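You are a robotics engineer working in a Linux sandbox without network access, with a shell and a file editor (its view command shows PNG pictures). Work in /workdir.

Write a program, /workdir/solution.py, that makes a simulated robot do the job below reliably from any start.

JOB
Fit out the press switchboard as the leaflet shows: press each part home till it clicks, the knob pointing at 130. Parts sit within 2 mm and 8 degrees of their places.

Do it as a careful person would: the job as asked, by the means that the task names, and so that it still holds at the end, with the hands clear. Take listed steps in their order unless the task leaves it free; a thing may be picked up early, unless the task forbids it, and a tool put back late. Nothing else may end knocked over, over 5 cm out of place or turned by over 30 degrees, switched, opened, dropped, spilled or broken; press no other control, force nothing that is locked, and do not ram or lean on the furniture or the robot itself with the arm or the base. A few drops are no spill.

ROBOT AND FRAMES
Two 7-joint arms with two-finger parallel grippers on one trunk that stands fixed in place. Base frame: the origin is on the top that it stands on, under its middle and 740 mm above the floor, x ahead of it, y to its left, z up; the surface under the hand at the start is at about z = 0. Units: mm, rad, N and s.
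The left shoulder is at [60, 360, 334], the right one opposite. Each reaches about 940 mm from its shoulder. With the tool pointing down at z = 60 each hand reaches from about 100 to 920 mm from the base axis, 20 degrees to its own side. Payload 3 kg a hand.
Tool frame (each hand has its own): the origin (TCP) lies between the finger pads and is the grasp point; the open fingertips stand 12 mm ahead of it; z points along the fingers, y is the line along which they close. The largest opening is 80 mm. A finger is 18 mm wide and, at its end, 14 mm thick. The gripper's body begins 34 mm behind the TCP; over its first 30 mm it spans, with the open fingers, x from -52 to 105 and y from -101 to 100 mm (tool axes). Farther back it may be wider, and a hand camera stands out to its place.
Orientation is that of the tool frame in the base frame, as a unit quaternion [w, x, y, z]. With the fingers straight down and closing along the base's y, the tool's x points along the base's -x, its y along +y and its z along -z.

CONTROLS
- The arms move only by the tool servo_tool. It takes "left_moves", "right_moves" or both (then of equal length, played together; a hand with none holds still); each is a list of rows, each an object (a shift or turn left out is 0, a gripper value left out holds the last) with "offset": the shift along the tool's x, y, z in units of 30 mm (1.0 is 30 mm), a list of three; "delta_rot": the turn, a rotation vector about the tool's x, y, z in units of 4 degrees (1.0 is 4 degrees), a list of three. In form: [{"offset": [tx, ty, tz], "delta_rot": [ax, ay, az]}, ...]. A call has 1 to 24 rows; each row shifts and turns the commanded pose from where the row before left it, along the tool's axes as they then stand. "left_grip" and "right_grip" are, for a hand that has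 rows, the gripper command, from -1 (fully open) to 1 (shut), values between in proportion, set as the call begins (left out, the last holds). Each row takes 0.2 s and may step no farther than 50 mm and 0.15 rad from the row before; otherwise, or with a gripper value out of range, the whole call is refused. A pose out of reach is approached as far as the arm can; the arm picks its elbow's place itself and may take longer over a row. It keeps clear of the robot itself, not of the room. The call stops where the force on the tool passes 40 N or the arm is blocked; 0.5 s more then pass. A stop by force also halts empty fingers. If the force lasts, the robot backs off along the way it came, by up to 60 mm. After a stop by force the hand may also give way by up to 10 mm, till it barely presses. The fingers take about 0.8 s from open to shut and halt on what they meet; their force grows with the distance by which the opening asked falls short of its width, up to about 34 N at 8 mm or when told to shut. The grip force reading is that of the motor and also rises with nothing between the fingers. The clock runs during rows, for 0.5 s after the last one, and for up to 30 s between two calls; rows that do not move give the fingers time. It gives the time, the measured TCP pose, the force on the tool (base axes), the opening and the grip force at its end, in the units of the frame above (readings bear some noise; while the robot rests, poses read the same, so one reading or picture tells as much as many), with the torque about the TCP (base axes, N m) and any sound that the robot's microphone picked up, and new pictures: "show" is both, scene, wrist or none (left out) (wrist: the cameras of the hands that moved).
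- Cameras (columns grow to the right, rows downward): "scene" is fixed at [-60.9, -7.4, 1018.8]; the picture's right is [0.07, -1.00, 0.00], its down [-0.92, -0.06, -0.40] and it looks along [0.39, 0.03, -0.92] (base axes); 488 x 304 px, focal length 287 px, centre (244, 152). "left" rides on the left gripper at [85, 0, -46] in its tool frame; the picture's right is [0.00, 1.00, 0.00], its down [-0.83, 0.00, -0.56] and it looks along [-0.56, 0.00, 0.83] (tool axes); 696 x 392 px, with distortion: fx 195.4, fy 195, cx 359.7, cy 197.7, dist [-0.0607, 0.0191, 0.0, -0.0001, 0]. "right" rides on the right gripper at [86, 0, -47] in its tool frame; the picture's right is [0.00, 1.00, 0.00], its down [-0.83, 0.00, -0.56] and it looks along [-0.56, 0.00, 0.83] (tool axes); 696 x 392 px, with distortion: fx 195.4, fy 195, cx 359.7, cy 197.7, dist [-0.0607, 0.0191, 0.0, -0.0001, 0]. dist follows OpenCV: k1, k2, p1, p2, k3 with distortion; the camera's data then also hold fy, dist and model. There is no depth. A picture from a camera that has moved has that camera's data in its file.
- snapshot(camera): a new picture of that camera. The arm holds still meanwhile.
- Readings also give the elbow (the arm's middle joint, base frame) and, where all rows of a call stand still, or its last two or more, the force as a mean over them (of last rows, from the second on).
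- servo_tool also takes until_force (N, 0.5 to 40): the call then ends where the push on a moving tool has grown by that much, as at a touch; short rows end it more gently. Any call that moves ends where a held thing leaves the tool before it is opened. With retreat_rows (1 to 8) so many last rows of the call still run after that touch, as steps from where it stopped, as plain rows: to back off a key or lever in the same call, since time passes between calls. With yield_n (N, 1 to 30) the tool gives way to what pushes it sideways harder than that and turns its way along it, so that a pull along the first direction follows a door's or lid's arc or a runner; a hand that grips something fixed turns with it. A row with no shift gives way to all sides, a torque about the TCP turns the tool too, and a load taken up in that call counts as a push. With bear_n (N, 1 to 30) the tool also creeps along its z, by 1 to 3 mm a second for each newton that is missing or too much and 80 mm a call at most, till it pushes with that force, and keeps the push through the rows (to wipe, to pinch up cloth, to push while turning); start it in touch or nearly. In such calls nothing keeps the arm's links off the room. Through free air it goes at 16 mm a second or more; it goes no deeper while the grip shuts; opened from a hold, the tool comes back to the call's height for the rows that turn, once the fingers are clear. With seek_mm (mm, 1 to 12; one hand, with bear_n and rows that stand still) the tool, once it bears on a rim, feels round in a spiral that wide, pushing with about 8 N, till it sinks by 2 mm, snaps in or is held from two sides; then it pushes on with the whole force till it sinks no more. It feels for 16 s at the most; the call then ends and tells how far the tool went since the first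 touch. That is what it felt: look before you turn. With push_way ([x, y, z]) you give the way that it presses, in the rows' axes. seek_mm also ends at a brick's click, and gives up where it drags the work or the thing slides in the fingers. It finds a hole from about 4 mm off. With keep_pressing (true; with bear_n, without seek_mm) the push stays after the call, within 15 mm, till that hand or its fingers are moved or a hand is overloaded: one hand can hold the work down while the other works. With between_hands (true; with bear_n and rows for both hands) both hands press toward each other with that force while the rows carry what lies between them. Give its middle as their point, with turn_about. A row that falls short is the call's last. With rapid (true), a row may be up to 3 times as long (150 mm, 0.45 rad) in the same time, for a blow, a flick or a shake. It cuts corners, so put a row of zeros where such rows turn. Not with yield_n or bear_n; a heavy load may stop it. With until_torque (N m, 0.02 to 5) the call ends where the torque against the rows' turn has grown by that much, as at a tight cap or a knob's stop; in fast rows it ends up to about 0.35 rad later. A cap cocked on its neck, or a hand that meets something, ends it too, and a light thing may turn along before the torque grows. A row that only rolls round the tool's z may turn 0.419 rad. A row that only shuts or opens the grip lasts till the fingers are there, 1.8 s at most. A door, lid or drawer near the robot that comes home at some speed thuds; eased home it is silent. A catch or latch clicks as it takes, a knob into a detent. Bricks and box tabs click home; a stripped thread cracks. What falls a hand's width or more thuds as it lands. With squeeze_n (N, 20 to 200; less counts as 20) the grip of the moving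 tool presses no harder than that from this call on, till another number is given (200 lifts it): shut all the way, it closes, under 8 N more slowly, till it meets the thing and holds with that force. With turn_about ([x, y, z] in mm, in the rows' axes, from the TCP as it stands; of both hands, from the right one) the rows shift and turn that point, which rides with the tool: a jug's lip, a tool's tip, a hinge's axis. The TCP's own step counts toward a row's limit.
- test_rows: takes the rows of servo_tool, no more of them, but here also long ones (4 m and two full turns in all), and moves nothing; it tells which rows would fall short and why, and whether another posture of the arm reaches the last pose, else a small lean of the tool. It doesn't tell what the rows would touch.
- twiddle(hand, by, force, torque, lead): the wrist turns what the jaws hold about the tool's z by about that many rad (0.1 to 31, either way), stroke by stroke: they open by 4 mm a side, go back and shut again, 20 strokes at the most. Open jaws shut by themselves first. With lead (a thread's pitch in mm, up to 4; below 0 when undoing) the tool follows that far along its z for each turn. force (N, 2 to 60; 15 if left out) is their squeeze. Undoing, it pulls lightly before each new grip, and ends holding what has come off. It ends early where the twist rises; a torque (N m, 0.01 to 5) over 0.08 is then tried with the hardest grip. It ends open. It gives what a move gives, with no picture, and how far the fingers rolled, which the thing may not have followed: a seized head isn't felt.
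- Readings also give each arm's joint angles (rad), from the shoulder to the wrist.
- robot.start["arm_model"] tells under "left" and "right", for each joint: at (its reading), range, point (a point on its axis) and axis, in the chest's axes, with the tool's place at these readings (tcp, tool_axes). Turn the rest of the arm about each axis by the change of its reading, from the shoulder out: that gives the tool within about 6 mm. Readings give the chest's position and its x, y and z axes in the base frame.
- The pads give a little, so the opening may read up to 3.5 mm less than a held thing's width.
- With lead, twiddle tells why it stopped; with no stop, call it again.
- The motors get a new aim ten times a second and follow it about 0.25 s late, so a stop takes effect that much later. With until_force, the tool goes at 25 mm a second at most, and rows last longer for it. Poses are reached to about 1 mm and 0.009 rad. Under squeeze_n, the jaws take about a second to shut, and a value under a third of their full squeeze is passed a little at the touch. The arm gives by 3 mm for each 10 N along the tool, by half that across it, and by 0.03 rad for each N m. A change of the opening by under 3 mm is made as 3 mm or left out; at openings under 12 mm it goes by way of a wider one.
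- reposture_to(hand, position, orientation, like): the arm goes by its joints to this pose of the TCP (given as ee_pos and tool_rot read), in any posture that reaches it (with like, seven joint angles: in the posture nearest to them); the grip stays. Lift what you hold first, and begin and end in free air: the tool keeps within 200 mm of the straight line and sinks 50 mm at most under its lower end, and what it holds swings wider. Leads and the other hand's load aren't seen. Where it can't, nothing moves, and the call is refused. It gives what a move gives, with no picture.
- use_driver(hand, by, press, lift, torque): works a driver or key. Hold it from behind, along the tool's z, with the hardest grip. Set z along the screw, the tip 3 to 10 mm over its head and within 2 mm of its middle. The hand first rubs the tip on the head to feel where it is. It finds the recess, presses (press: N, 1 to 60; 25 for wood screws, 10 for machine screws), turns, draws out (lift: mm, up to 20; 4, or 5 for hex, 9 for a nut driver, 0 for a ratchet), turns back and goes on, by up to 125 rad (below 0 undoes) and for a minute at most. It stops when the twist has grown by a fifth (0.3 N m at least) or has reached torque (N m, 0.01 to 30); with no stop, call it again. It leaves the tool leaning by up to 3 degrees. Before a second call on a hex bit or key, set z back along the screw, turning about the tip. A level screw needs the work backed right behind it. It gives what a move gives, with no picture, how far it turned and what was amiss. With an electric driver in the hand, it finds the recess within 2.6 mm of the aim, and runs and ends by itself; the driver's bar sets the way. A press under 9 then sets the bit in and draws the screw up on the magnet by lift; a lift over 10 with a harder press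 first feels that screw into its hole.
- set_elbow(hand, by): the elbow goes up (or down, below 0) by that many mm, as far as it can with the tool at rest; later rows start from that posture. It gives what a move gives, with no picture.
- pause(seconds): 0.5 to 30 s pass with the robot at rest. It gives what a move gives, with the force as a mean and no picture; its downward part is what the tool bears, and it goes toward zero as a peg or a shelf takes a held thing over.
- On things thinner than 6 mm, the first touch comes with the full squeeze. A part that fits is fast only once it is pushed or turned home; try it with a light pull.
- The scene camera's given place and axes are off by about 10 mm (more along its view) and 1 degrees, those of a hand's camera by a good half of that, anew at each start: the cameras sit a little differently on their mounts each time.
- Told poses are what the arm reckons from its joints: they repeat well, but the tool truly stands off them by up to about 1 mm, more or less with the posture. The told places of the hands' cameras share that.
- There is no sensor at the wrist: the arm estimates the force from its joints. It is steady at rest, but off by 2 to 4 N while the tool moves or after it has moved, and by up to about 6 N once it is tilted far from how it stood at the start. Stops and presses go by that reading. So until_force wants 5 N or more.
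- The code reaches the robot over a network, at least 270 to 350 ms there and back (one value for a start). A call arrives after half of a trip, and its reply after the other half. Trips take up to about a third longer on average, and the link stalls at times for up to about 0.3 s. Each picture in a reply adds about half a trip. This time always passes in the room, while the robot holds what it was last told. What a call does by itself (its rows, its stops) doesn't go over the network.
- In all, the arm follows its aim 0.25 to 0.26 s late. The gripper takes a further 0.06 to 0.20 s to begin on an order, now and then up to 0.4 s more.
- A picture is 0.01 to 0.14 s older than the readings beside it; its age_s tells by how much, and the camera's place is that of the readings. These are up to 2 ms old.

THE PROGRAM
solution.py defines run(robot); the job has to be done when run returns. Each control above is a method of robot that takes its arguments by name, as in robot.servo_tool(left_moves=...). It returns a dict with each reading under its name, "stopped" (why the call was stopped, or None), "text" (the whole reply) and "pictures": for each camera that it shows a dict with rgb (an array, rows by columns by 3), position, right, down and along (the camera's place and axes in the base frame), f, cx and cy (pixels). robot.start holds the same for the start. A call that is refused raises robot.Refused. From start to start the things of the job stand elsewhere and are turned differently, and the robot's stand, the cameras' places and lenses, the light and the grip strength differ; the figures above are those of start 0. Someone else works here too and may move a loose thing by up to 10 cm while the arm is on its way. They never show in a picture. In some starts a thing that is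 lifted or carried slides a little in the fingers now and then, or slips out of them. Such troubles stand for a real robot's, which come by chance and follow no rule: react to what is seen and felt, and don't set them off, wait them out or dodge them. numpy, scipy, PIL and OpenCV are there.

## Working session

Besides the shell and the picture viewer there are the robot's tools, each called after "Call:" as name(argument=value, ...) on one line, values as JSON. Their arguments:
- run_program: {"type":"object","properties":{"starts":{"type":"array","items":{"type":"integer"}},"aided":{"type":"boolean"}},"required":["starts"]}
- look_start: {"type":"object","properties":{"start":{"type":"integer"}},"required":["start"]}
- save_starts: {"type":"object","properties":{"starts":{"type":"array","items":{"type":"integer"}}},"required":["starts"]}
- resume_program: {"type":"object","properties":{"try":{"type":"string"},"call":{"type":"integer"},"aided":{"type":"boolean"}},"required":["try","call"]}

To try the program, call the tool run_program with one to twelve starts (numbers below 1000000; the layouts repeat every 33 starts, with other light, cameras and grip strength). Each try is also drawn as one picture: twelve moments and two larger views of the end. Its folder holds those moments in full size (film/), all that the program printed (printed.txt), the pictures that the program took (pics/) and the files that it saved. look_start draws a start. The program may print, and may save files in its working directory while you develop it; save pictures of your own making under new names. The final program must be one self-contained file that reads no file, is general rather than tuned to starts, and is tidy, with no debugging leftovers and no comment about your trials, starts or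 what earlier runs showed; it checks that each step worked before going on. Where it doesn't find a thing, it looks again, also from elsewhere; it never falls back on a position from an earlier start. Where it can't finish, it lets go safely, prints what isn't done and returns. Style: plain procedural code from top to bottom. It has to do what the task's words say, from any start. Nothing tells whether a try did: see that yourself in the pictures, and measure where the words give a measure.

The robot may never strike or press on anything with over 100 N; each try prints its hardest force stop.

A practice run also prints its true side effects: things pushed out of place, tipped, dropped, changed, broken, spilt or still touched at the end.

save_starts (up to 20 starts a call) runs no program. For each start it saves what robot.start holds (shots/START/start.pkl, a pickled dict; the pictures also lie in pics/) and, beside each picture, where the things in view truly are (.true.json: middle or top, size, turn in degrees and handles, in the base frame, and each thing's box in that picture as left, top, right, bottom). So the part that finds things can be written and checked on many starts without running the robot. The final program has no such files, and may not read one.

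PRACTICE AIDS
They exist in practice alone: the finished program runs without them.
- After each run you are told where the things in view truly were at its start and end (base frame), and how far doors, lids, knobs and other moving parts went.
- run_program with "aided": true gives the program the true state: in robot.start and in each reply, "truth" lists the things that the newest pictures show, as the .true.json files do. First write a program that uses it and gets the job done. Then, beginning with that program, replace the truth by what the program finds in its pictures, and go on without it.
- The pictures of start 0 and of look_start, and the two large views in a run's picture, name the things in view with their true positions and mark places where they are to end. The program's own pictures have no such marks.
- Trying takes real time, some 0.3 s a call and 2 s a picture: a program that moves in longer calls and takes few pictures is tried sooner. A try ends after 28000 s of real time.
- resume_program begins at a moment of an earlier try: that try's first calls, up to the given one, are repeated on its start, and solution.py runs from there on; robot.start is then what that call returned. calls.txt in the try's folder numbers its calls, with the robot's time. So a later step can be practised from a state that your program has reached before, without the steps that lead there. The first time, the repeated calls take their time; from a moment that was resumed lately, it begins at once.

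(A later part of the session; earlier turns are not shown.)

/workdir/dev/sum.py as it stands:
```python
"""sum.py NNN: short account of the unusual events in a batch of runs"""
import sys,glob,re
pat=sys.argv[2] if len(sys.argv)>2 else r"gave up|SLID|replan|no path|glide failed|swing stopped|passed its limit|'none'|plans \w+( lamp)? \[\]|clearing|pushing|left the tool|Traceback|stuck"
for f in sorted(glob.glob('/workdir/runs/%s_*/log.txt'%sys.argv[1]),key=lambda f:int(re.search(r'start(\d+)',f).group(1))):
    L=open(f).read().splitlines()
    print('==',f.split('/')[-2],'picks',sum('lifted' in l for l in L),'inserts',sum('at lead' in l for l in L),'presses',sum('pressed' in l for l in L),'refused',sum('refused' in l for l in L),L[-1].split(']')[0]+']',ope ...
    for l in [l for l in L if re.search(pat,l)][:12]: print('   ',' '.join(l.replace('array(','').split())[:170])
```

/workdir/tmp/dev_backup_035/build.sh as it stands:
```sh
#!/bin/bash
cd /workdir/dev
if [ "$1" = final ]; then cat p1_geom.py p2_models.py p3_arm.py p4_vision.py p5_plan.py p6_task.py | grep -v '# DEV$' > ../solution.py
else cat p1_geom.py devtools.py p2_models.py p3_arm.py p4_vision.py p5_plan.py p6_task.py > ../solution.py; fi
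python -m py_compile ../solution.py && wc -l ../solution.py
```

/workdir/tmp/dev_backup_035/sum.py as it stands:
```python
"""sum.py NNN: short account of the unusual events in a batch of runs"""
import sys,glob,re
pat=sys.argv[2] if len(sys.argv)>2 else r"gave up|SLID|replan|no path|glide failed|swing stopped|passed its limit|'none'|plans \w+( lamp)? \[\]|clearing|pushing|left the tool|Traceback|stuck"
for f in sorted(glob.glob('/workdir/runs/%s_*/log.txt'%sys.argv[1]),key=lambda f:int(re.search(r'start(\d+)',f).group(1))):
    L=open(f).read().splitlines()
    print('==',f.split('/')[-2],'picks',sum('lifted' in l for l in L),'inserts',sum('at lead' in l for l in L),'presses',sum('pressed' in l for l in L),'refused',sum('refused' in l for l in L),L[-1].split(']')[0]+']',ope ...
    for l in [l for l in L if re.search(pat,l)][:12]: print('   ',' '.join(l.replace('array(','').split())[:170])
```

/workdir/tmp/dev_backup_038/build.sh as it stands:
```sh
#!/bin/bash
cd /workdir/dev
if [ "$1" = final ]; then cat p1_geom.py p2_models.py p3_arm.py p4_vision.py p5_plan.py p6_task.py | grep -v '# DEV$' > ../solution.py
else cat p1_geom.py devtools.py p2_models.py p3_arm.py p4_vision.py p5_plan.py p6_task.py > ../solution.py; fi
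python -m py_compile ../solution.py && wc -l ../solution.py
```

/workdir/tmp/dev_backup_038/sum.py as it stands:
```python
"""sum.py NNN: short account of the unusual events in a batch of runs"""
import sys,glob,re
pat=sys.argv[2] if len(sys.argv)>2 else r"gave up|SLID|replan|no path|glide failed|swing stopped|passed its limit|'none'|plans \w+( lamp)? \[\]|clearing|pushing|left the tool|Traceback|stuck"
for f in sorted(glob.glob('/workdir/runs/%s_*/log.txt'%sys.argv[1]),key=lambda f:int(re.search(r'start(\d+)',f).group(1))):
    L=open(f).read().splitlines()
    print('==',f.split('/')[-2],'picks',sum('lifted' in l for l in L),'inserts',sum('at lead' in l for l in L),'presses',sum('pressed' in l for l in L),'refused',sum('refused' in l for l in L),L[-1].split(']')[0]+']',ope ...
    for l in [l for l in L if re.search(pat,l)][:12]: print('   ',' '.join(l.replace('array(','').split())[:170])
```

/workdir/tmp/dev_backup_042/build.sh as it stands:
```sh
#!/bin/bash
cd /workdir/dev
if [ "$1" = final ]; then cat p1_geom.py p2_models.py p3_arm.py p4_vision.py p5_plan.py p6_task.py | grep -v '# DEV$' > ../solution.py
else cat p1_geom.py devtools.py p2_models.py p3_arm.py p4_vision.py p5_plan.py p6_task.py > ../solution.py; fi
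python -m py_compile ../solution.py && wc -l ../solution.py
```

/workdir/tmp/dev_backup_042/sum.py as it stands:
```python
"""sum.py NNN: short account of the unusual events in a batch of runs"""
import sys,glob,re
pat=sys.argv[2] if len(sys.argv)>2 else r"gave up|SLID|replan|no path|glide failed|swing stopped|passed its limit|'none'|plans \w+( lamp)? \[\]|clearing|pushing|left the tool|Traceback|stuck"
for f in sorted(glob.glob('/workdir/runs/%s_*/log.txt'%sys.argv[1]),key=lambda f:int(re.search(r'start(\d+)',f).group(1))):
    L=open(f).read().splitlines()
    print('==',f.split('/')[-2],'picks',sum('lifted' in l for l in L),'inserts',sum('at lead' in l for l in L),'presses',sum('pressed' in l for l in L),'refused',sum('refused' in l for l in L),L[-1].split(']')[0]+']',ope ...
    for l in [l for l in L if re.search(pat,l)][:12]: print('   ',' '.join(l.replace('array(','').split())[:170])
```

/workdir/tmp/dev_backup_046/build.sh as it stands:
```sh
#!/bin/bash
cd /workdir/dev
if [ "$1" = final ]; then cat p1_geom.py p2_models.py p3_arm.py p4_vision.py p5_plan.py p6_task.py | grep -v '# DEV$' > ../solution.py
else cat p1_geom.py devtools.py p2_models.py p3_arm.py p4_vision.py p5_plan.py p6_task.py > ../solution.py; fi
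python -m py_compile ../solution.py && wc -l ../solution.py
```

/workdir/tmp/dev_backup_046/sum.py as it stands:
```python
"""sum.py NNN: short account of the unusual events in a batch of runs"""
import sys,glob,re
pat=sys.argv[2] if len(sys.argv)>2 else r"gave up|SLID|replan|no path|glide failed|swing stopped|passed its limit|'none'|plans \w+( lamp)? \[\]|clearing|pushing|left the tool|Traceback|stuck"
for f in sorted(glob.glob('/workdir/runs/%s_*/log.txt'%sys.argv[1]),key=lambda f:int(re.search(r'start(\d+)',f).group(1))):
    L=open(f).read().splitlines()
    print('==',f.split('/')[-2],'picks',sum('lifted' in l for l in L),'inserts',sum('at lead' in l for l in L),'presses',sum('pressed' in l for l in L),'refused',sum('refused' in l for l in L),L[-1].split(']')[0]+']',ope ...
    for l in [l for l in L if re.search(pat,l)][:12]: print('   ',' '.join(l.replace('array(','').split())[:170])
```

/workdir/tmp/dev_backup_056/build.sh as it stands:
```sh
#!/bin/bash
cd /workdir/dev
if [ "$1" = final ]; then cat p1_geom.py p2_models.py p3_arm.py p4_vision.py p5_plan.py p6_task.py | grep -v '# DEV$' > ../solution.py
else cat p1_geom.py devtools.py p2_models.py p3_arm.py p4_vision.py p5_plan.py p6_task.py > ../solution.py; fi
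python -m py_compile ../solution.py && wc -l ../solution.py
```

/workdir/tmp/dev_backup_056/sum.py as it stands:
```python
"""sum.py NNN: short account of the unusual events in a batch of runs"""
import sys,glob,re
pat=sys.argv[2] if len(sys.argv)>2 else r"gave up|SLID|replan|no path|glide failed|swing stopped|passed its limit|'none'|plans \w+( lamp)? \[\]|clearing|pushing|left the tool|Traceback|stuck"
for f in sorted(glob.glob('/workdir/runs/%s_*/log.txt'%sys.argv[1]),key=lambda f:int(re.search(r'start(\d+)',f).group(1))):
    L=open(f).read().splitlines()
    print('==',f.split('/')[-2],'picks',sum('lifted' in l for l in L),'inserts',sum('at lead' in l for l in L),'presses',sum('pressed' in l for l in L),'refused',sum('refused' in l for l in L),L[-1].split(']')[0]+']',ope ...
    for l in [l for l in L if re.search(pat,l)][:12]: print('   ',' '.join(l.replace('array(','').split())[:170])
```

Call:
run_program(starts=[516,517,518,519,520,521,522,523,524,525,526,527])

```text
start 516: the program ran to its end; ended at 1114 s after 570 calls; force stops 0; side effects: none; picture: runs/058_start516/film.png
truly, at the start (base frame, mm): fuse carrier middle [244.0, -83.0, 24.0], turned -145.0 degrees; fuse carrier middle [471.0, -41.0, 24.0], turned -179.0 degrees; heater relay middle [208.0, -151.0, 23.0], turned 180.0 degrees; press timer middle [346.0, -27.0, 34.0], turned 121.0 degrees; red pilot lamp middle [230.0, -778.0, 15.0], turned 66.0 degrees; green pilot lamp middle [264.0, -578.0, 23.0], turned 11.0 degrees; heat knob middle [184.0, -717.0, 10.0], turned -84.0 degrees; terminal cover middle [335.0, -602.0, 23.0], turned -53.0 degrees; blue work shorts middle [626.0, -30.0, 33.0], its own corners (two of the hem, then the upper outer ends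) [[574.0, -22.0, 1.0], [579.0, -139.0, 1.0], [687.0, -153.0, 3.0], [714.0, -4.0, 3.0]], the middle of its top edge [642.0, -108.0, 1.0], 18% lying open; press switchboard middle [365.0, -370.0, 41.0], turned -90.0 degrees; switchboard leaflet middle [620.0, -582.0, 133.0], turned -93.0 degrees; electrical parts board middle [365.0, -370.0, 13.0], turned -90.0 degrees
truly, at the end (base frame, mm): fuse carrier middle [406.0, -258.0, 74.0], turned 90.0 degrees; fuse carrier middle [405.0, -308.0, 74.0], turned 90.0 degrees; heater relay middle [410.0, -380.0, 82.0], turned -90.0 degrees; press timer middle [410.0, -462.0, 89.0], turned -90.0 degrees; red pilot lamp middle [317.0, -258.0, 70.0], turned -56.0 degrees; green pilot lamp middle [317.0, -308.0, 70.0], turned 53.0 degrees; heat knob middle [313.0, -380.0, 65.0], turned -90.0 degrees; terminal cover middle [313.0, -462.0, 63.0], turned -90.0 degrees
All parts have clicked home.

start 517: the program ran to its end; ended at 1245 s after 611 calls; force stops 0; side effects: none; picture: runs/058_start517/film.png
truly, at the start (base frame, mm): fuse carrier middle [459.0, 28.0, 12.0], turned 81.0 degrees; fuse carrier middle [272.0, -33.0, 24.0], turned -48.0 degrees; heater relay middle [450.0, -115.0, 27.0], turned -140.0 degrees; press timer middle [224.0, -347.0, 34.0], turned 177.0 degrees; red pilot lamp middle [204.0, -558.0, 16.0], turned 175.0 degrees; green pilot lamp middle [198.0, -620.0, 11.0], turned 158.0 degrees; heat knob middle [205.0, -715.0, 16.0], turned 84.0 degrees; terminal cover middle [430.0, -645.0, 23.0], turned -126.0 degrees; blue work shorts middle [626.0, -30.0, 33.0], its own corners (two of the hem, then the upper outer ends) [[574.0, -22.0, 1.0], [579.0, -139.0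, 1.0], [687.0, -153.0, 3.0], [714.0, -4.0, 3.0]], the middle of its top edge [642.0, -108.0, 1.0], 18% lying open
truly, at the end (base frame, mm): fuse carrier middle [406.0, -258.0, 74.0], turned 90.0 degrees; fuse carrier middle [406.0, -308.0, 74.0], turned 90.0 degrees; heater relay middle [410.0, -380.0, 82.0], turned -90.0 degrees; press timer middle [410.0, -462.0, 89.0], turned -90.0 degrees; red pilot lamp middle [317.0, -258.0, 70.0], turned 94.0 degrees; green pilot lamp middle [317.0, -308.0, 70.0], turned -82.0 degrees; heat knob middle [313.0, -380.0, 65.0], turned -90.0 degrees; terminal cover middle [313.0, -462.0, 63.0], turned -90.0 degrees; wooden stacking cup middle [310.0, 640.0, 17.0], turned -90.0 degrees
All parts have clicked home.

start 518: the program ran to its end; ended at 1752 s after 874 calls; force stops 1, the hardest at 40 N; side effects: none; picture: runs/058_start518/film.png
truly, at the start (base frame, mm): fuse carrier middle [273.0, -120.0, 24.0], turned -150.0 degrees; fuse carrier middle [418.0, -269.0, 24.0], turned 176.0 degrees; heater relay middle [200.0, -169.0, 27.0], turned 116.0 degrees; press timer middle [190.0, -304.0, 34.0], turned 161.0 degrees; red pilot lamp middle [249.0, -772.0, 23.0], turned 75.0 degrees; green pilot lamp middle [156.0, -674.0, 11.0], turned 13.0 degrees; heat knob middle [186.0, -810.0, 22.0], turned 87.0 degrees; terminal cover middle [400.0, -672.0, 23.0], turned 9.0 degrees; blue work shorts middle [576.0, -131.0, 33.0], its own corners (two of the hem, then the upper outer ends) [[524.0, -122.0, 1.0], [529.0, -239.0, 1.0], [637.0, -253.0, 3.0], [664.0, -104.0, 3.0]], the middle of its top edge [592.0, -209.0, 1.0], 18% lying open
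truly, at the end (base frame, mm): fuse carrier middle [355.0, -408.0, 74.0], turned 90.0 degrees; fuse carrier middle [355.0, -358.0, 74.0], turned 90.0 degrees; heater relay middle [360.0, -480.0, 82.0], turned -90.0 degrees; press timer middle [360.0, -563.0, 89.0], turned -90.0 degrees; red pilot lamp middle [267.0, -358.0, 70.0], turned 85.0 degrees; green pilot lamp middle [267.0, -408.0, 70.0], turned -60.0 degrees; heat knob middle [263.0, -480.0, 65.0], turned -91.0 degrees; terminal cover middle [263.0, -562.0, 63.0], turned -90.0 degrees; pressed foil bowl middle [254.0, 791.0, 17.0], turned -90.0 degrees
All parts have clicked home.

start 519: the program ran to its end; ended at 1276 s after 630 calls; force stops 0; side effects: none; picture: runs/058_start519/film.png
truly, at the start (base frame, mm): fuse carrier middle [186.0, 126.0, 19.0], turned -149.0 degrees; fuse carrier middle [472.0, 308.0, 24.0], turned 4.0 degrees; heater relay middle [329.0, 343.0, 27.0], turned 70.0 degrees; press timer middle [400.0, 383.0, 28.0], turned 90.0 degrees; red pilot lamp middle [267.0, -207.0, 23.0], turned 132.0 degrees; green pilot lamp middle [214.0, -401.0, 11.0], turned 179.0 degrees; heat knob middle [240.0, -263.0, 22.0], turned 14.0 degrees; terminal cover middle [386.0, -202.0, 23.0], turned 14.0 degrees; switchboard leaflet middle [618.0, -225.0, 133.0], turned -92.0 degrees; blue work shorts middle [626.0, 319.0, 33.0], its own corners (two of the hem, then the upper outer ends) [[574.0, 328.0, 1.0], [579.0, 211.0, 1.0], [687.0, 197.0, 3.0], [714.0, 346.0, 3.0]], the middle of its top edge [642.0, 241.0, 1.0], 18% lying open; press switchboard middle [365.0, -20.0, 41.0], turned -90.0 degrees; electrical parts board middle [365.0, -20.0, 13.0],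 turned -90.0 degrees
truly, at the end (base frame, mm): fuse carrier middle [406.0, 42.0, 74.0], turned 90.0 degrees; fuse carrier middle [406.0, 92.0, 74.0], turned 90.0 degrees; heater relay middle [410.0, -30.0, 82.0], turned -90.0 degrees; press timer middle [410.0, -112.0, 89.0], turned -90.0 degrees; red pilot lamp middle [317.0, 92.0, 70.0], turned -108.0 degrees; green pilot lamp middle [317.0, 42.0, 70.0], turned -174.0 degrees; heat knob middle [313.0, -30.0, 65.0], turned -90.0 degrees; terminal cover middle [313.0, -112.0, 63.0], turned -90.0 degrees
All parts have clicked home.

start 520: the program ran to its end; ended at 1083 s after 539 calls; force stops 1, the hardest at 40 N; side effects: none; picture: runs/058_start520/film.png
truly, at the start (base frame, mm): fuse carrier middle [361.0, 171.0, 24.0], turned 14.0 degrees; fuse carrier middle [183.0, 89.0, 12.0], turned 170.0 degrees; heater relay middle [377.0, 284.0, 27.0], turned -132.0 degrees; press timer middle [212.0, 257.0, 31.0], turned 180.0 degrees; red pilot lamp middle [264.0, -229.0, 23.0], turned -120.0 degrees; green pilot lamp middle [212.0, -325.0, 11.0], turned -11.0 degrees; heat knob middle [276.0, -325.0, 22.0], turned -72.0 degrees; terminal cover middle [357.0, -285.0, 23.0], turned -39.0 degrees; switchboard leaflet middle [630.0, -231.0, 133.0], turned -89.0 degrees; blue work shorts middle [626.0, 319.0, 33.0], its own corners (two of the hem, then the upper outer ends) [[574.0, 328.0, 1.0], [579.0, 211.0, 1.0], [687.0, 197.0, 3.0], [714.0, 346.0, 3.0]], the middle of its top edge [642.0, 241.0, 1.0], 18% lying open; press switchboard middle [365.0, -20.0, 41.0], turned -90.0 degrees
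truly, at the end (base frame, mm): fuse carrier middle [406.0, 92.0, 74.0], turned 90.0 degrees; fuse carrier middle [406.0, 42.0, 74.0], turned -90.0 degrees; heater relay middle [410.0, -30.0, 82.0], turned -90.0 degrees; press timer middle [410.0, -112.0, 89.0], turned -90.0 degrees; red pilot lamp middle [317.0, 92.0, 70.0], turned -174.0 degrees; green pilot lamp middle [317.0, 42.0, 70.0], turned 107.0 degrees; heat knob middle [313.0, -30.0, 65.0], turned -90.0 degrees; terminal cover middle [313.0, -112.0, 63.0], turned 90.0 degrees
All parts have clicked home.

start 521: the program ran to its end; ended at 1149 s after 542 calls; force stops 0; side effects: none; picture: runs/058_start521/film.png
truly, at the start (base frame, mm): fuse carrier middle [449.0, 256.0, 24.0], turned -90.0 degrees; fuse carrier middle [292.0, 436.0, 24.0], turned 60.0 degrees; heater relay middle [385.0, 377.0, 27.0], turned 110.0 degrees; press timer middle [219.0, 180.0, 33.0], turned -180.0 degrees; red pilot lamp middle [240.0, -261.0, 23.0], turned -162.0 degrees; green pilot lamp middle [199.0, -107.0, 15.0], turned -157.0 degrees; heat knob middle [204.0, -206.0, 10.0], turned -75.0 degrees; terminal cover middle [370.0, -126.0, 23.0], turned -30.0 degrees; switchboard leaflet middle [623.0, -128.0, 133.0], turned -92.0 degrees; blue work shorts middle [626.0, 419.0, 33.0], its own corners (two of the hem, then the upper outer ends) [[574.0, 428.0, 1.0], [579.0, 311.0, 1.0], [687.0, 297.0, 3.0], [714.0, 446.0, 3.0]], the middle of its top edge [642.0, 341.0, 1.0], 18% lying open; press switchboard middle [365.0, 80.0, 41.0], turned -90.0 degrees; electrical parts board middle [365.0, 80.0, 13.0], turned -90.0 degrees
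truly, at the end (base frame, mm): fuse carrier middle [406.0, 192.0, 74.0], turned 90.0 degrees; fuse carrier middle [405.0, 142.0, 74.0], turned 90.0 degrees; heater relay middle [410.0, 70.0, 82.0], turned -90.0 degrees; press timer middle [410.0, -12.0, 89.0], turned -90.0 degrees; red pilot lamp middle [317.0, 192.0, 70.0], turned -161.0 degrees; green pilot lamp middle [317.0, 142.0, 70.0], turned 7.0 degrees; heat knob middle [313.0, 70.0, 65.0], turned -90.0 degrees; terminal cover middle [313.0, -12.0, 63.0], turned -90.0 degrees
All parts have clicked home.

start 522: the program ran to its end; ended at 1140 s after 554 calls; force stops 0; side effects: none; picture: runs/058_start522/film.png
truly, at the start (base frame, mm): fuse carrier middle [462.0, 349.0, 24.0], turned 161.0 degrees; fuse carrier middle [244.0, 231.0, 24.0], turned -97.0 degrees; heater relay middle [432.0, 237.0, 27.0], turned 158.0 degrees; press timer middle [203.0, 154.0, 29.0], turned -180.0 degrees; red pilot lamp middle [233.0, -192.0, 23.0], turned -151.0 degrees; green pilot lamp middle [212.0, -339.0, 11.0], turned -8.0 degrees; heat knob middle [285.0, -390.0, 22.0], turned -25.0 degrees; terminal cover middle [362.0, -208.0, 23.0], turned -10.0 degrees; blue work shorts middle [626.0, 320.0, 33.0], its own corners (two of the hem, then the upper outer ends) [[573.0, 328.0, 1.0], [578.0, 211.0, 1.0], [687.0, 197.0, 3.0], [714.0, 346.0, 3.0]], the middle of its top edge [642.0, 242.0, 1.0], 18% lying open; switchboard leaflet middle [625.0, -214.0, 133.0], turned -89.0 degrees; press switchboard middle [365.0, -20.0, 41.0], turned -90.0 degrees; electrical parts board middle [365.0, -20.0, 13.0], turned -90.0 degrees
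truly, at the end (base frame, mm): fuse carrier middle [405.0, 42.0, 74.0], turned 90.0 degrees; fuse carrier middle [405.0, 92.0, 74.0], turned 90.0 degrees; heater relay middle [410.0, -30.0, 82.0], turned -90.0 degrees; press timer middle [410.0, -111.0, 89.0], turned -90.0 degrees; red pilot lamp middle [317.0, 92.0, 70.0], turned 25.0 degrees; green pilot lamp middle [317.0, 42.0, 70.0], turned -2.0 degrees; heat knob middle [313.0, -30.0, 65.0], turned -90.0 degrees; terminal cover middle [313.0, -112.0, 63.0], turned 90.0 degrees
All parts have clicked home.

start 523: the program ran to its end; ended at 1262 s after 644 calls; force stops 0; side effects: none; picture: runs/058_start523/film.png
truly, at the start (base frame, mm): fuse carrier middle [138.0, -218.0, 12.0], turned 177.0 degrees; heater relay middle [211.0, -17.0, 27.0], turned 157.0 degrees; press timer middle [262.0, -135.0, 49.0], turned 43.0 degrees; red pilot lamp middle [149.0, -641.0, 15.0], turned -137.0 degrees; green pilot lamp middle [138.0, -730.0, 11.0], turned 129.0 degrees; heat knob middle [220.0, -585.0, 22.0], turned 55.0 degrees; terminal cover middle [317.0, -638.0, 23.0], turned 126.0 degrees; blue work shorts middle [576.0, -31.0, 33.0], its own corners (two of the hem, then the upper outer ends) [[524.0, -22.0, 1.0], [529.0, -139.0, 1.0], [637.0, -153.0, 3.0], [664.0, -4.0, 3.0]], the middle of its top edge [592.0, -109.0, 1.0], 18% lying open
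truly, at the end (base frame, mm): fuse carrier middle [355.0, -258.0, 74.0], turned -90.0 degrees; fuse carrier middle [356.0, -308.0, 74.0], turned 90.0 degrees; heater relay middle [360.0, -380.0, 82.0], turned -90.0 degrees; press timer middle [361.0, -462.0, 89.0], turned -90.0 degrees; red pilot lamp middle [267.0, -258.0, 70.0], turned 101.0 degrees; green pilot lamp middle [267.0, -308.0, 70.0], turned -92.0 degrees; heat knob middle [263.0, -380.0, 65.0], turned -91.0 degrees; terminal cover middle [263.0, -462.0, 63.0], turned 90.0 degrees; wooden stacking cup middle [260.0, 640.0, 17.0], turned -90.0 degrees
All parts have clicked home.

start 524: the program ran to its end; ended at 1024 s after 513 calls; force stops 0; side effects: none; picture: runs/058_start524/film.png
truly, at the start (base frame, mm): fuse carrier middle [478.0, 303.0, 24.0], turned -180.0 degrees; fuse carrier middle [211.0, 274.0, 14.0], turned 177.0 degrees; heater relay middle [211.0, 144.0, 23.0], turned 180.0 degrees; press timer middle [355.0, 444.0, 34.0], turned 90.0 degrees; red pilot lamp middle [255.0, -340.0, 11.0], turned 135.0 degrees; green pilot lamp middle [236.0, -134.0, 23.0], turned -41.0 degrees; heat knob middle [244.0, -197.0, 22.0], turned 30.0 degrees; terminal cover middle [458.0, -156.0, 23.0], turned 167.0 degrees; switchboard leaflet middle [627.0, -93.0, 133.0], turned -90.0 degrees; blue work shorts middle [626.0, 419.0, 33.0], its own corners (two of the hem, then the upper outer ends) [[574.0, 428.0, 1.0], [579.0, 311.0, 1.0], [687.0, 297.0, 3.0], [714.0, 446.0, 3.0]], the middle of its top edge [642.0, 341.0, 1.0], 18% lying open; press switchboard middle [365.0, 80.0, 41.0], turned -90.0 degrees
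truly, at the end (base frame, mm): fuse carrier middle [406.0, 192.0, 74.0], turned -90.0 degrees; fuse carrier middle [406.0, 142.0, 74.0], turned -90.0 degrees; heater relay middle [411.0, 70.0, 82.0], turned -90.0 degrees; press timer middle [411.0, -12.0, 89.0], turned -90.0 degrees; red pilot lamp middle [318.0, 192.0, 70.0], turned 55.0 degrees; green pilot lamp middle [318.0, 142.0, 70.0], turned -95.0 degrees; heat knob middle [314.0, 70.0, 65.0], turned -89.0 degrees; terminal cover middle [314.0, -12.0, 63.0], turned -90.0 degrees
All parts have clicked home.

start 525: the program ran to its end; ended at 943 s after 471 calls; force stops 1, the hardest at 40 N; side effects: none; picture: runs/058_start525/film.png
truly, at the start (base frame, mm): fuse carrier middle [303.0, -225.0, 24.0], turned -90.0 degrees; fuse carrier middle [212.0, -383.0, 20.0], turned -133.0 degrees; heater relay middle [291.0, -129.0, 27.0], turned -19.0 degrees; press timer middle [375.0, -119.0, 34.0], turned 117.0 degrees; red pilot lamp middle [185.0, -749.0, 11.0], turned 173.0 degrees; green pilot lamp middle [244.0, -660.0, 23.0], turned 126.0 degrees; heat knob middle [253.0, -775.0, 22.0], turned 50.0 degrees; terminal cover middle [454.0, -686.0, 23.0], turned -24.0 degrees; blue work shorts middle [626.0, -130.0, 33.0], its own corners (two of the hem, then the upper outer ends) [[574.0, -122.0, 1.0], [579.0, -239.0, 1.0], [687.0, -253.0, 3.0], [714.0, -104.0, 3.0]], the middle of its top edge [643.0, -208.0, 1.0], 18% lying open
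truly, at the end (base frame, mm): fuse carrier middle [406.0, -408.0, 74.0], turned 90.0 degrees; fuse carrier middle [405.0, -358.0, 74.0], turned 90.0 degrees; heater relay middle [410.0, -480.0, 82.0], turned -90.0 degrees; press timer middle [410.0, -562.0, 89.0], turned -90.0 degrees; red pilot lamp middle [317.0, -358.0, 70.0], turned -82.0 degrees; green pilot lamp middle [317.0, -408.0, 70.0], turned -106.0 degrees; heat knob middle [313.0, -480.0, 65.0], turned -88.0 degrees; terminal cover middle [313.0, -562.0, 63.0], turned -90.0 degrees; pressed foil bowl middle [303.0, 791.0, 17.0], turned -90.0 degrees
All parts have clicked home.

start 526: the program ran to its end; ended at 1015 s after 495 calls; force stops 0; side effects: none; picture: runs/058_start526/film.png
truly, at the start (base frame, mm): fuse carrier middle [201.0, 140.0, 14.0], turned 142.0 degrees; fuse carrier middle [234.0, 263.0, 24.0], turned -68.0 degrees; heater relay middle [232.0, 327.0, 27.0], turned -165.0 degrees; press timer middle [377.0, 394.0, 34.0], turned 133.0 degrees; red pilot lamp middle [191.0, -56.0, 11.0], turned -122.0 degrees; green pilot lamp middle [231.0, -113.0, 23.0], turned 88.0 degrees; heat knob middle [253.0, -327.0, 10.0], turned -109.0 degrees; terminal cover middle [383.0, -121.0, 23.0], turned 65.0 degrees; switchboard leaflet middle [619.0, -108.0, 133.0], turned -90.0 degrees; blue work shorts middle [626.0, 419.0, 33.0], its own corners (two of the hem, then the upper outer ends) [[574.0, 428.0, 1.0], [579.0, 311.0, 1.0], [687.0, 297.0, 3.0], [714.0, 446.0, 3.0]], the middle of its top edge [642.0, 341.0, 1.0], 18% lying open; press switchboard middle [365.0, 80.0, 41.0], turned -90.0 degrees; electrical parts board middle [365.0, 80.0, 13.0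], turned -90.0 degrees
truly, at the end (base frame, mm): fuse carrier middle [405.0, 142.0, 74.0], turned 90.0 degrees; fuse carrier middle [405.0, 192.0, 74.0], turned 90.0 degrees; heater relay middle [410.0, 70.0, 82.0], turned -90.0 degrees; press timer middle [410.0, -12.0, 89.0], turned -90.0 degrees; red pilot lamp middle [317.0, 192.0, 70.0], turned 9.0 degrees; green pilot lamp middle [317.0, 142.0, 70.0], turned 155.0 degrees; heat knob middle [313.0, 70.0, 65.0], turned -88.0 degrees; terminal cover middle [313.0, -12.0, 63.0], turned -90.0 degrees
All parts have clicked home.

start 527: the program ran to its end; ended at 1143 s after 584 calls; force stops 0; side effects: none; picture: runs/058_start527/film.png
truly, at the start (base frame, mm): fuse carrier middle [337.0, -13.0, 14.0], turned 112.0 degrees; fuse carrier middle [234.0, -111.0, 24.0], turned -86.0 degrees; heater relay middle [322.0, -245.0, 27.0], turned 168.0 degrees; press timer middle [173.0, -171.0, 34.0], turned 171.0 degrees; red pilot lamp middle [180.0, -576.0, 23.0], turned 173.0 degrees; green pilot lamp middle [213.0, -711.0, 23.0], turned 116.0 degrees; heat knob middle [263.0, -783.0, 22.0], turned -104.0 degrees; terminal cover middle [300.0, -630.0, 23.0], turned -144.0 degrees; blue work shorts middle [576.0, -81.0, 33.0], its own corners (two of the hem, then the upper outer ends) [[524.0, -72.0, 1.0], [529.0, -189.0, 1.0], [637.0, -203.0, 3.0], [664.0, -54.0, 3.0]], the middle of its top edge [592.0, -159.0, 1.0], 18% lying open
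truly, at the end (base frame, mm): fuse carrier middle [356.0, -358.0, 74.0], turned 90.0 degrees; fuse carrier middle [355.0, -308.0, 75.0], turned 90.0 degrees; heater relay middle [360.0, -430.0, 82.0], turned -90.0 degrees; press timer middle [360.0, -512.0, 89.0], turned -90.0 degrees; red pilot lamp middle [267.0, -308.0, 70.0], turned 100.0 degrees; green pilot lamp middle [267.0, -358.0, 70.0], turned -45.0 degrees; heat knob middle [263.0, -430.0, 65.0], turned -90.0 degrees; terminal cover middle [263.0, -512.0, 63.0], turned -90.0 degrees; wooden stacking cup middle [260.0, 590.0, 17.0], turned -90.0 degrees
All parts have clicked home.
```

```bash
cd /workdir; python dev/sum.py 058 | cut -c1-150 | grep -A22 "start518" | head -30; grep -H "HOME DOUBT\|JAWS" runs/058*/log.txt | cut -c1-150
```

```text
== 058_start518 picks 24 inserts 8 presses 5 refused 0 [1743|198|v143] All parts have clicked home.
    [301|32|v42] in hand 0.22 -25 SLID
    [301|32|v42] replan right w44 cost 6.2 b50>b50 az60 lay [-24. 334. 25.] [-0. -1. 0.3] THEN right w44 cost 4.7 b50>c56 az90
    [535|41|v54] pressed [ 1.3 -0.5 1.8] [-0.2 -0.2 0.2] ['snap'] stopped in row 3 (right hand): the force on the tool passed its limit at 40 N (the r
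    [1001|88|v82] in hand 0.18 -16 SLID
    [1001|88|v82] replan none
    [1020|88|v82] gave up green lamp 18.6 True [ 61. -816. 102.5] ['snap'] None
    [1392|170|v105] gave up knob 0.0 False [ 187. -809.5 116.6] ['snap'] stopped in row 5 (right hand): the held thing left the tool; the commanded po
    [1520|180|v122] gave up knob 0.0 False [ 256.2 -799.2 116.2] ['snap'] stopped in row 5 (right hand): the held thing left the tool; the commanded p
    [1643|190|v133] swing stopped right [-0.5 0.1 -0.4 2.5 0.5 0.6 0.6] [-0.461, 0.129, -0.401, 2.51, 0.463, 0.578, 0.532] stopped (right hand): the h
    [1644|190|v133] gave up cover 0.0 False [ 364.9 -701.9 133.2] ['snap'] stopped (right hand): the held thing left the tool; the commanded pose is n
== 058_start519 picks 15 inserts 8 presses 8 refused 4 [1268|108|v100] All parts have clicked home.
    [322|41|v43] in hand 0.04 -116 SLID
    [322|41|v43] gave up fuse 0.0 False [405.2 52.5 136. ] [] None
    [447|67|v57] clearing timer left w44 cost 3.5 c18>b56 az-30 lay [-220. 140. 11.] [-0. -0. -1.] THEN right w44 cost 1.5 c8>c8 az-0
    [1196|105|v94] swing stopped left [ 0.5 0.5 0.6 1.9 -0.4 0.9 -2.7] [0.531, 0.553, 0.567, 1.852, -0.393, 0.841, -2.784] stopped (left hand): the he
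    [1198|105|v94] gave up cover 8.6 False [ 379.7 -194.5 163.9] ['snap'] stopped (left hand): the held thing left the tool; the commanded pose is now
== 058_start520 picks 12 inserts 8 presses 6 refused 2 [1076|85|v90] All parts have clicked home.
    [894|72|v70] pressed [ 0.6 -0. 1.9] [ 0.2 -0. 0. ] ['snap'] stopped in row 3 (left hand): the force on the tool passed its limit at 40 N (the read
== 058_start521 picks 12 inserts 8 presses 8 refused 7 [1142|89|v79] All parts have clicked home.
    [103|10|v17] glide failed left stopped in row 4 (left hand): the arm was blocked (arm near the robot's body); the commanded pose is now the measur
    [582|49|v51] glide failed left None [ 33.3 -18.7 37.3] [-6.7 -8.9 4. ]
    [619|49|v51] glide failed left None [-0.3 0.8 0.2] [ 0.1 0.1 -0.3]
runs/058_start517/log.txt:[492|42|v55]   HOME DOUBT fuse [-0.4  0.3 -0.6] [ 0.5 -0.   0.2]
```

```bash
cd /workdir; dev/build.sh final; python tmp/lint.py solution.py; grep -n -i -E "DEV|log\(|open\(|pickle|truth|import |print\(|trial|start [0-9]|run [0-9]|debug|TODO|sleep" solution.py | cut -c1-150; echo; grep -n -E "^\s*#" solution.py | cut -c1-130; cp solution.py tmp/final_B.py
```

```text
2177 ../solution.py
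undefined {'trouble'}
2178 lines; max len 120
9:import functools
10:import itertools
12:import cv2
13:import numpy as np
14:from scipy.spatial import ConvexHull, cKDTree
15:from scipy.spatial.transform import Rotation
707:    return np.log(np.asarray(rgb, np.float32) + 8) @ TONE_AXES
986:            misfit = np.log(len(pixels) * pixel_area / area) / 0.6
1045:            total, count = total + near * np.log(sample(density, pixels[None])[0] + 0.01), count + near
1140:    cost, found = -np.log(weight).sum(1), []
2135:        print("A move broke off:", trouble)
2177:    print("Not done: " + ", ".join(kind for kind, _ in to_do) if to_do else "All parts have clicked home.")

21:# ---------------------------------------------------------------- poses
107:# ---------------------------------------------------------------- shapes
150:# Each part in its own frame: the origin on the face that it sits on, the axes those of the switchboard.
168:# How each part shows from afar: its hue, the height of its middle and its area.
172:# The directions, in a part's own frame, that point down when it lies on a flat top.
179:# The switchboard's frame lies on the table under its middle. The seats stand in the leaflet's order.
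275:# ---------------------------------------------------------------- the arms' geometry
286:# Balls (x, y, z, radius) that cover the right arm's links, each in the frame that it rides on; the left is mirrored.
446:# ---------------------------------------------------------------- moving
683:# ---------------------------------------------------------------- pictures
690:# Gloss fades a colour along a curve in the plane of the two hue axes.
780:# ---------------------------------------------------------------- fitting shapes to edges
887:# ---------------------------------------------------------------- the switchboard
909:# ---------------------------------------------------------------- finding the parts
1223:# ---------------------------------------------------------------- choosing grips
1225:# Where a part can be taken: the axis along which the jaws close and two corners of what lies between them.
1237:# A grasp: the tool's pose in the part's frame and at the pick, the width held, the opening that clears the whole
1238:# part, the opening at the pick, and a number shared by the grasps that differ by a shift alone.
1640:# ---------------------------------------------------------------- looking round
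1642:# Where the left camera is held and what it is turned to, in the switchboard's frame; mirrored for the right one.
1818:# ---------------------------------------------------------------- handling the parts
```

```bash
cd /workdir; sed -n 1,22p solution.py; python - <<'EOF'
import ast
t = ast.parse(open('/workdir/solution.py').read())
print(sum(isinstance(n, ast.ClassDef) for n in ast.walk(t)), "classes;", sum(isinstance(n, ast.FunctionDef) for n in t.body), "functions")
EOF
```

```text
"""Fit out the press switchboard: two fuse carriers, relay, timer, two lamps, knob and cover.

The hand cameras are calibrated on the switchboard. Then, in the leaflet's order, each part is located by fitting
its shape to pictures, taken in a grip that lets it be turned upright, checked in the hand, felt into its socket
and pressed till it clicks. A part that no grip can bring there is first laid down anew or pushed into the open,
a neighbour in its way is moved aside, and a part that has been moved or lost is looked for again.
Lengths are in mm, angles in rad, poses are 4 x 4 matrices.
"""
import functools
import itertools

import cv2
import numpy as np
from scipy.spatial import ConvexHull, cKDTree
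from scipy.spatial.transform import Rotation

HANDS = ("left", "right")
UP = np.array([0.0, 0.0, 1.0])


# ---------------------------------------------------------------- poses

0 classes; 163 functions
```

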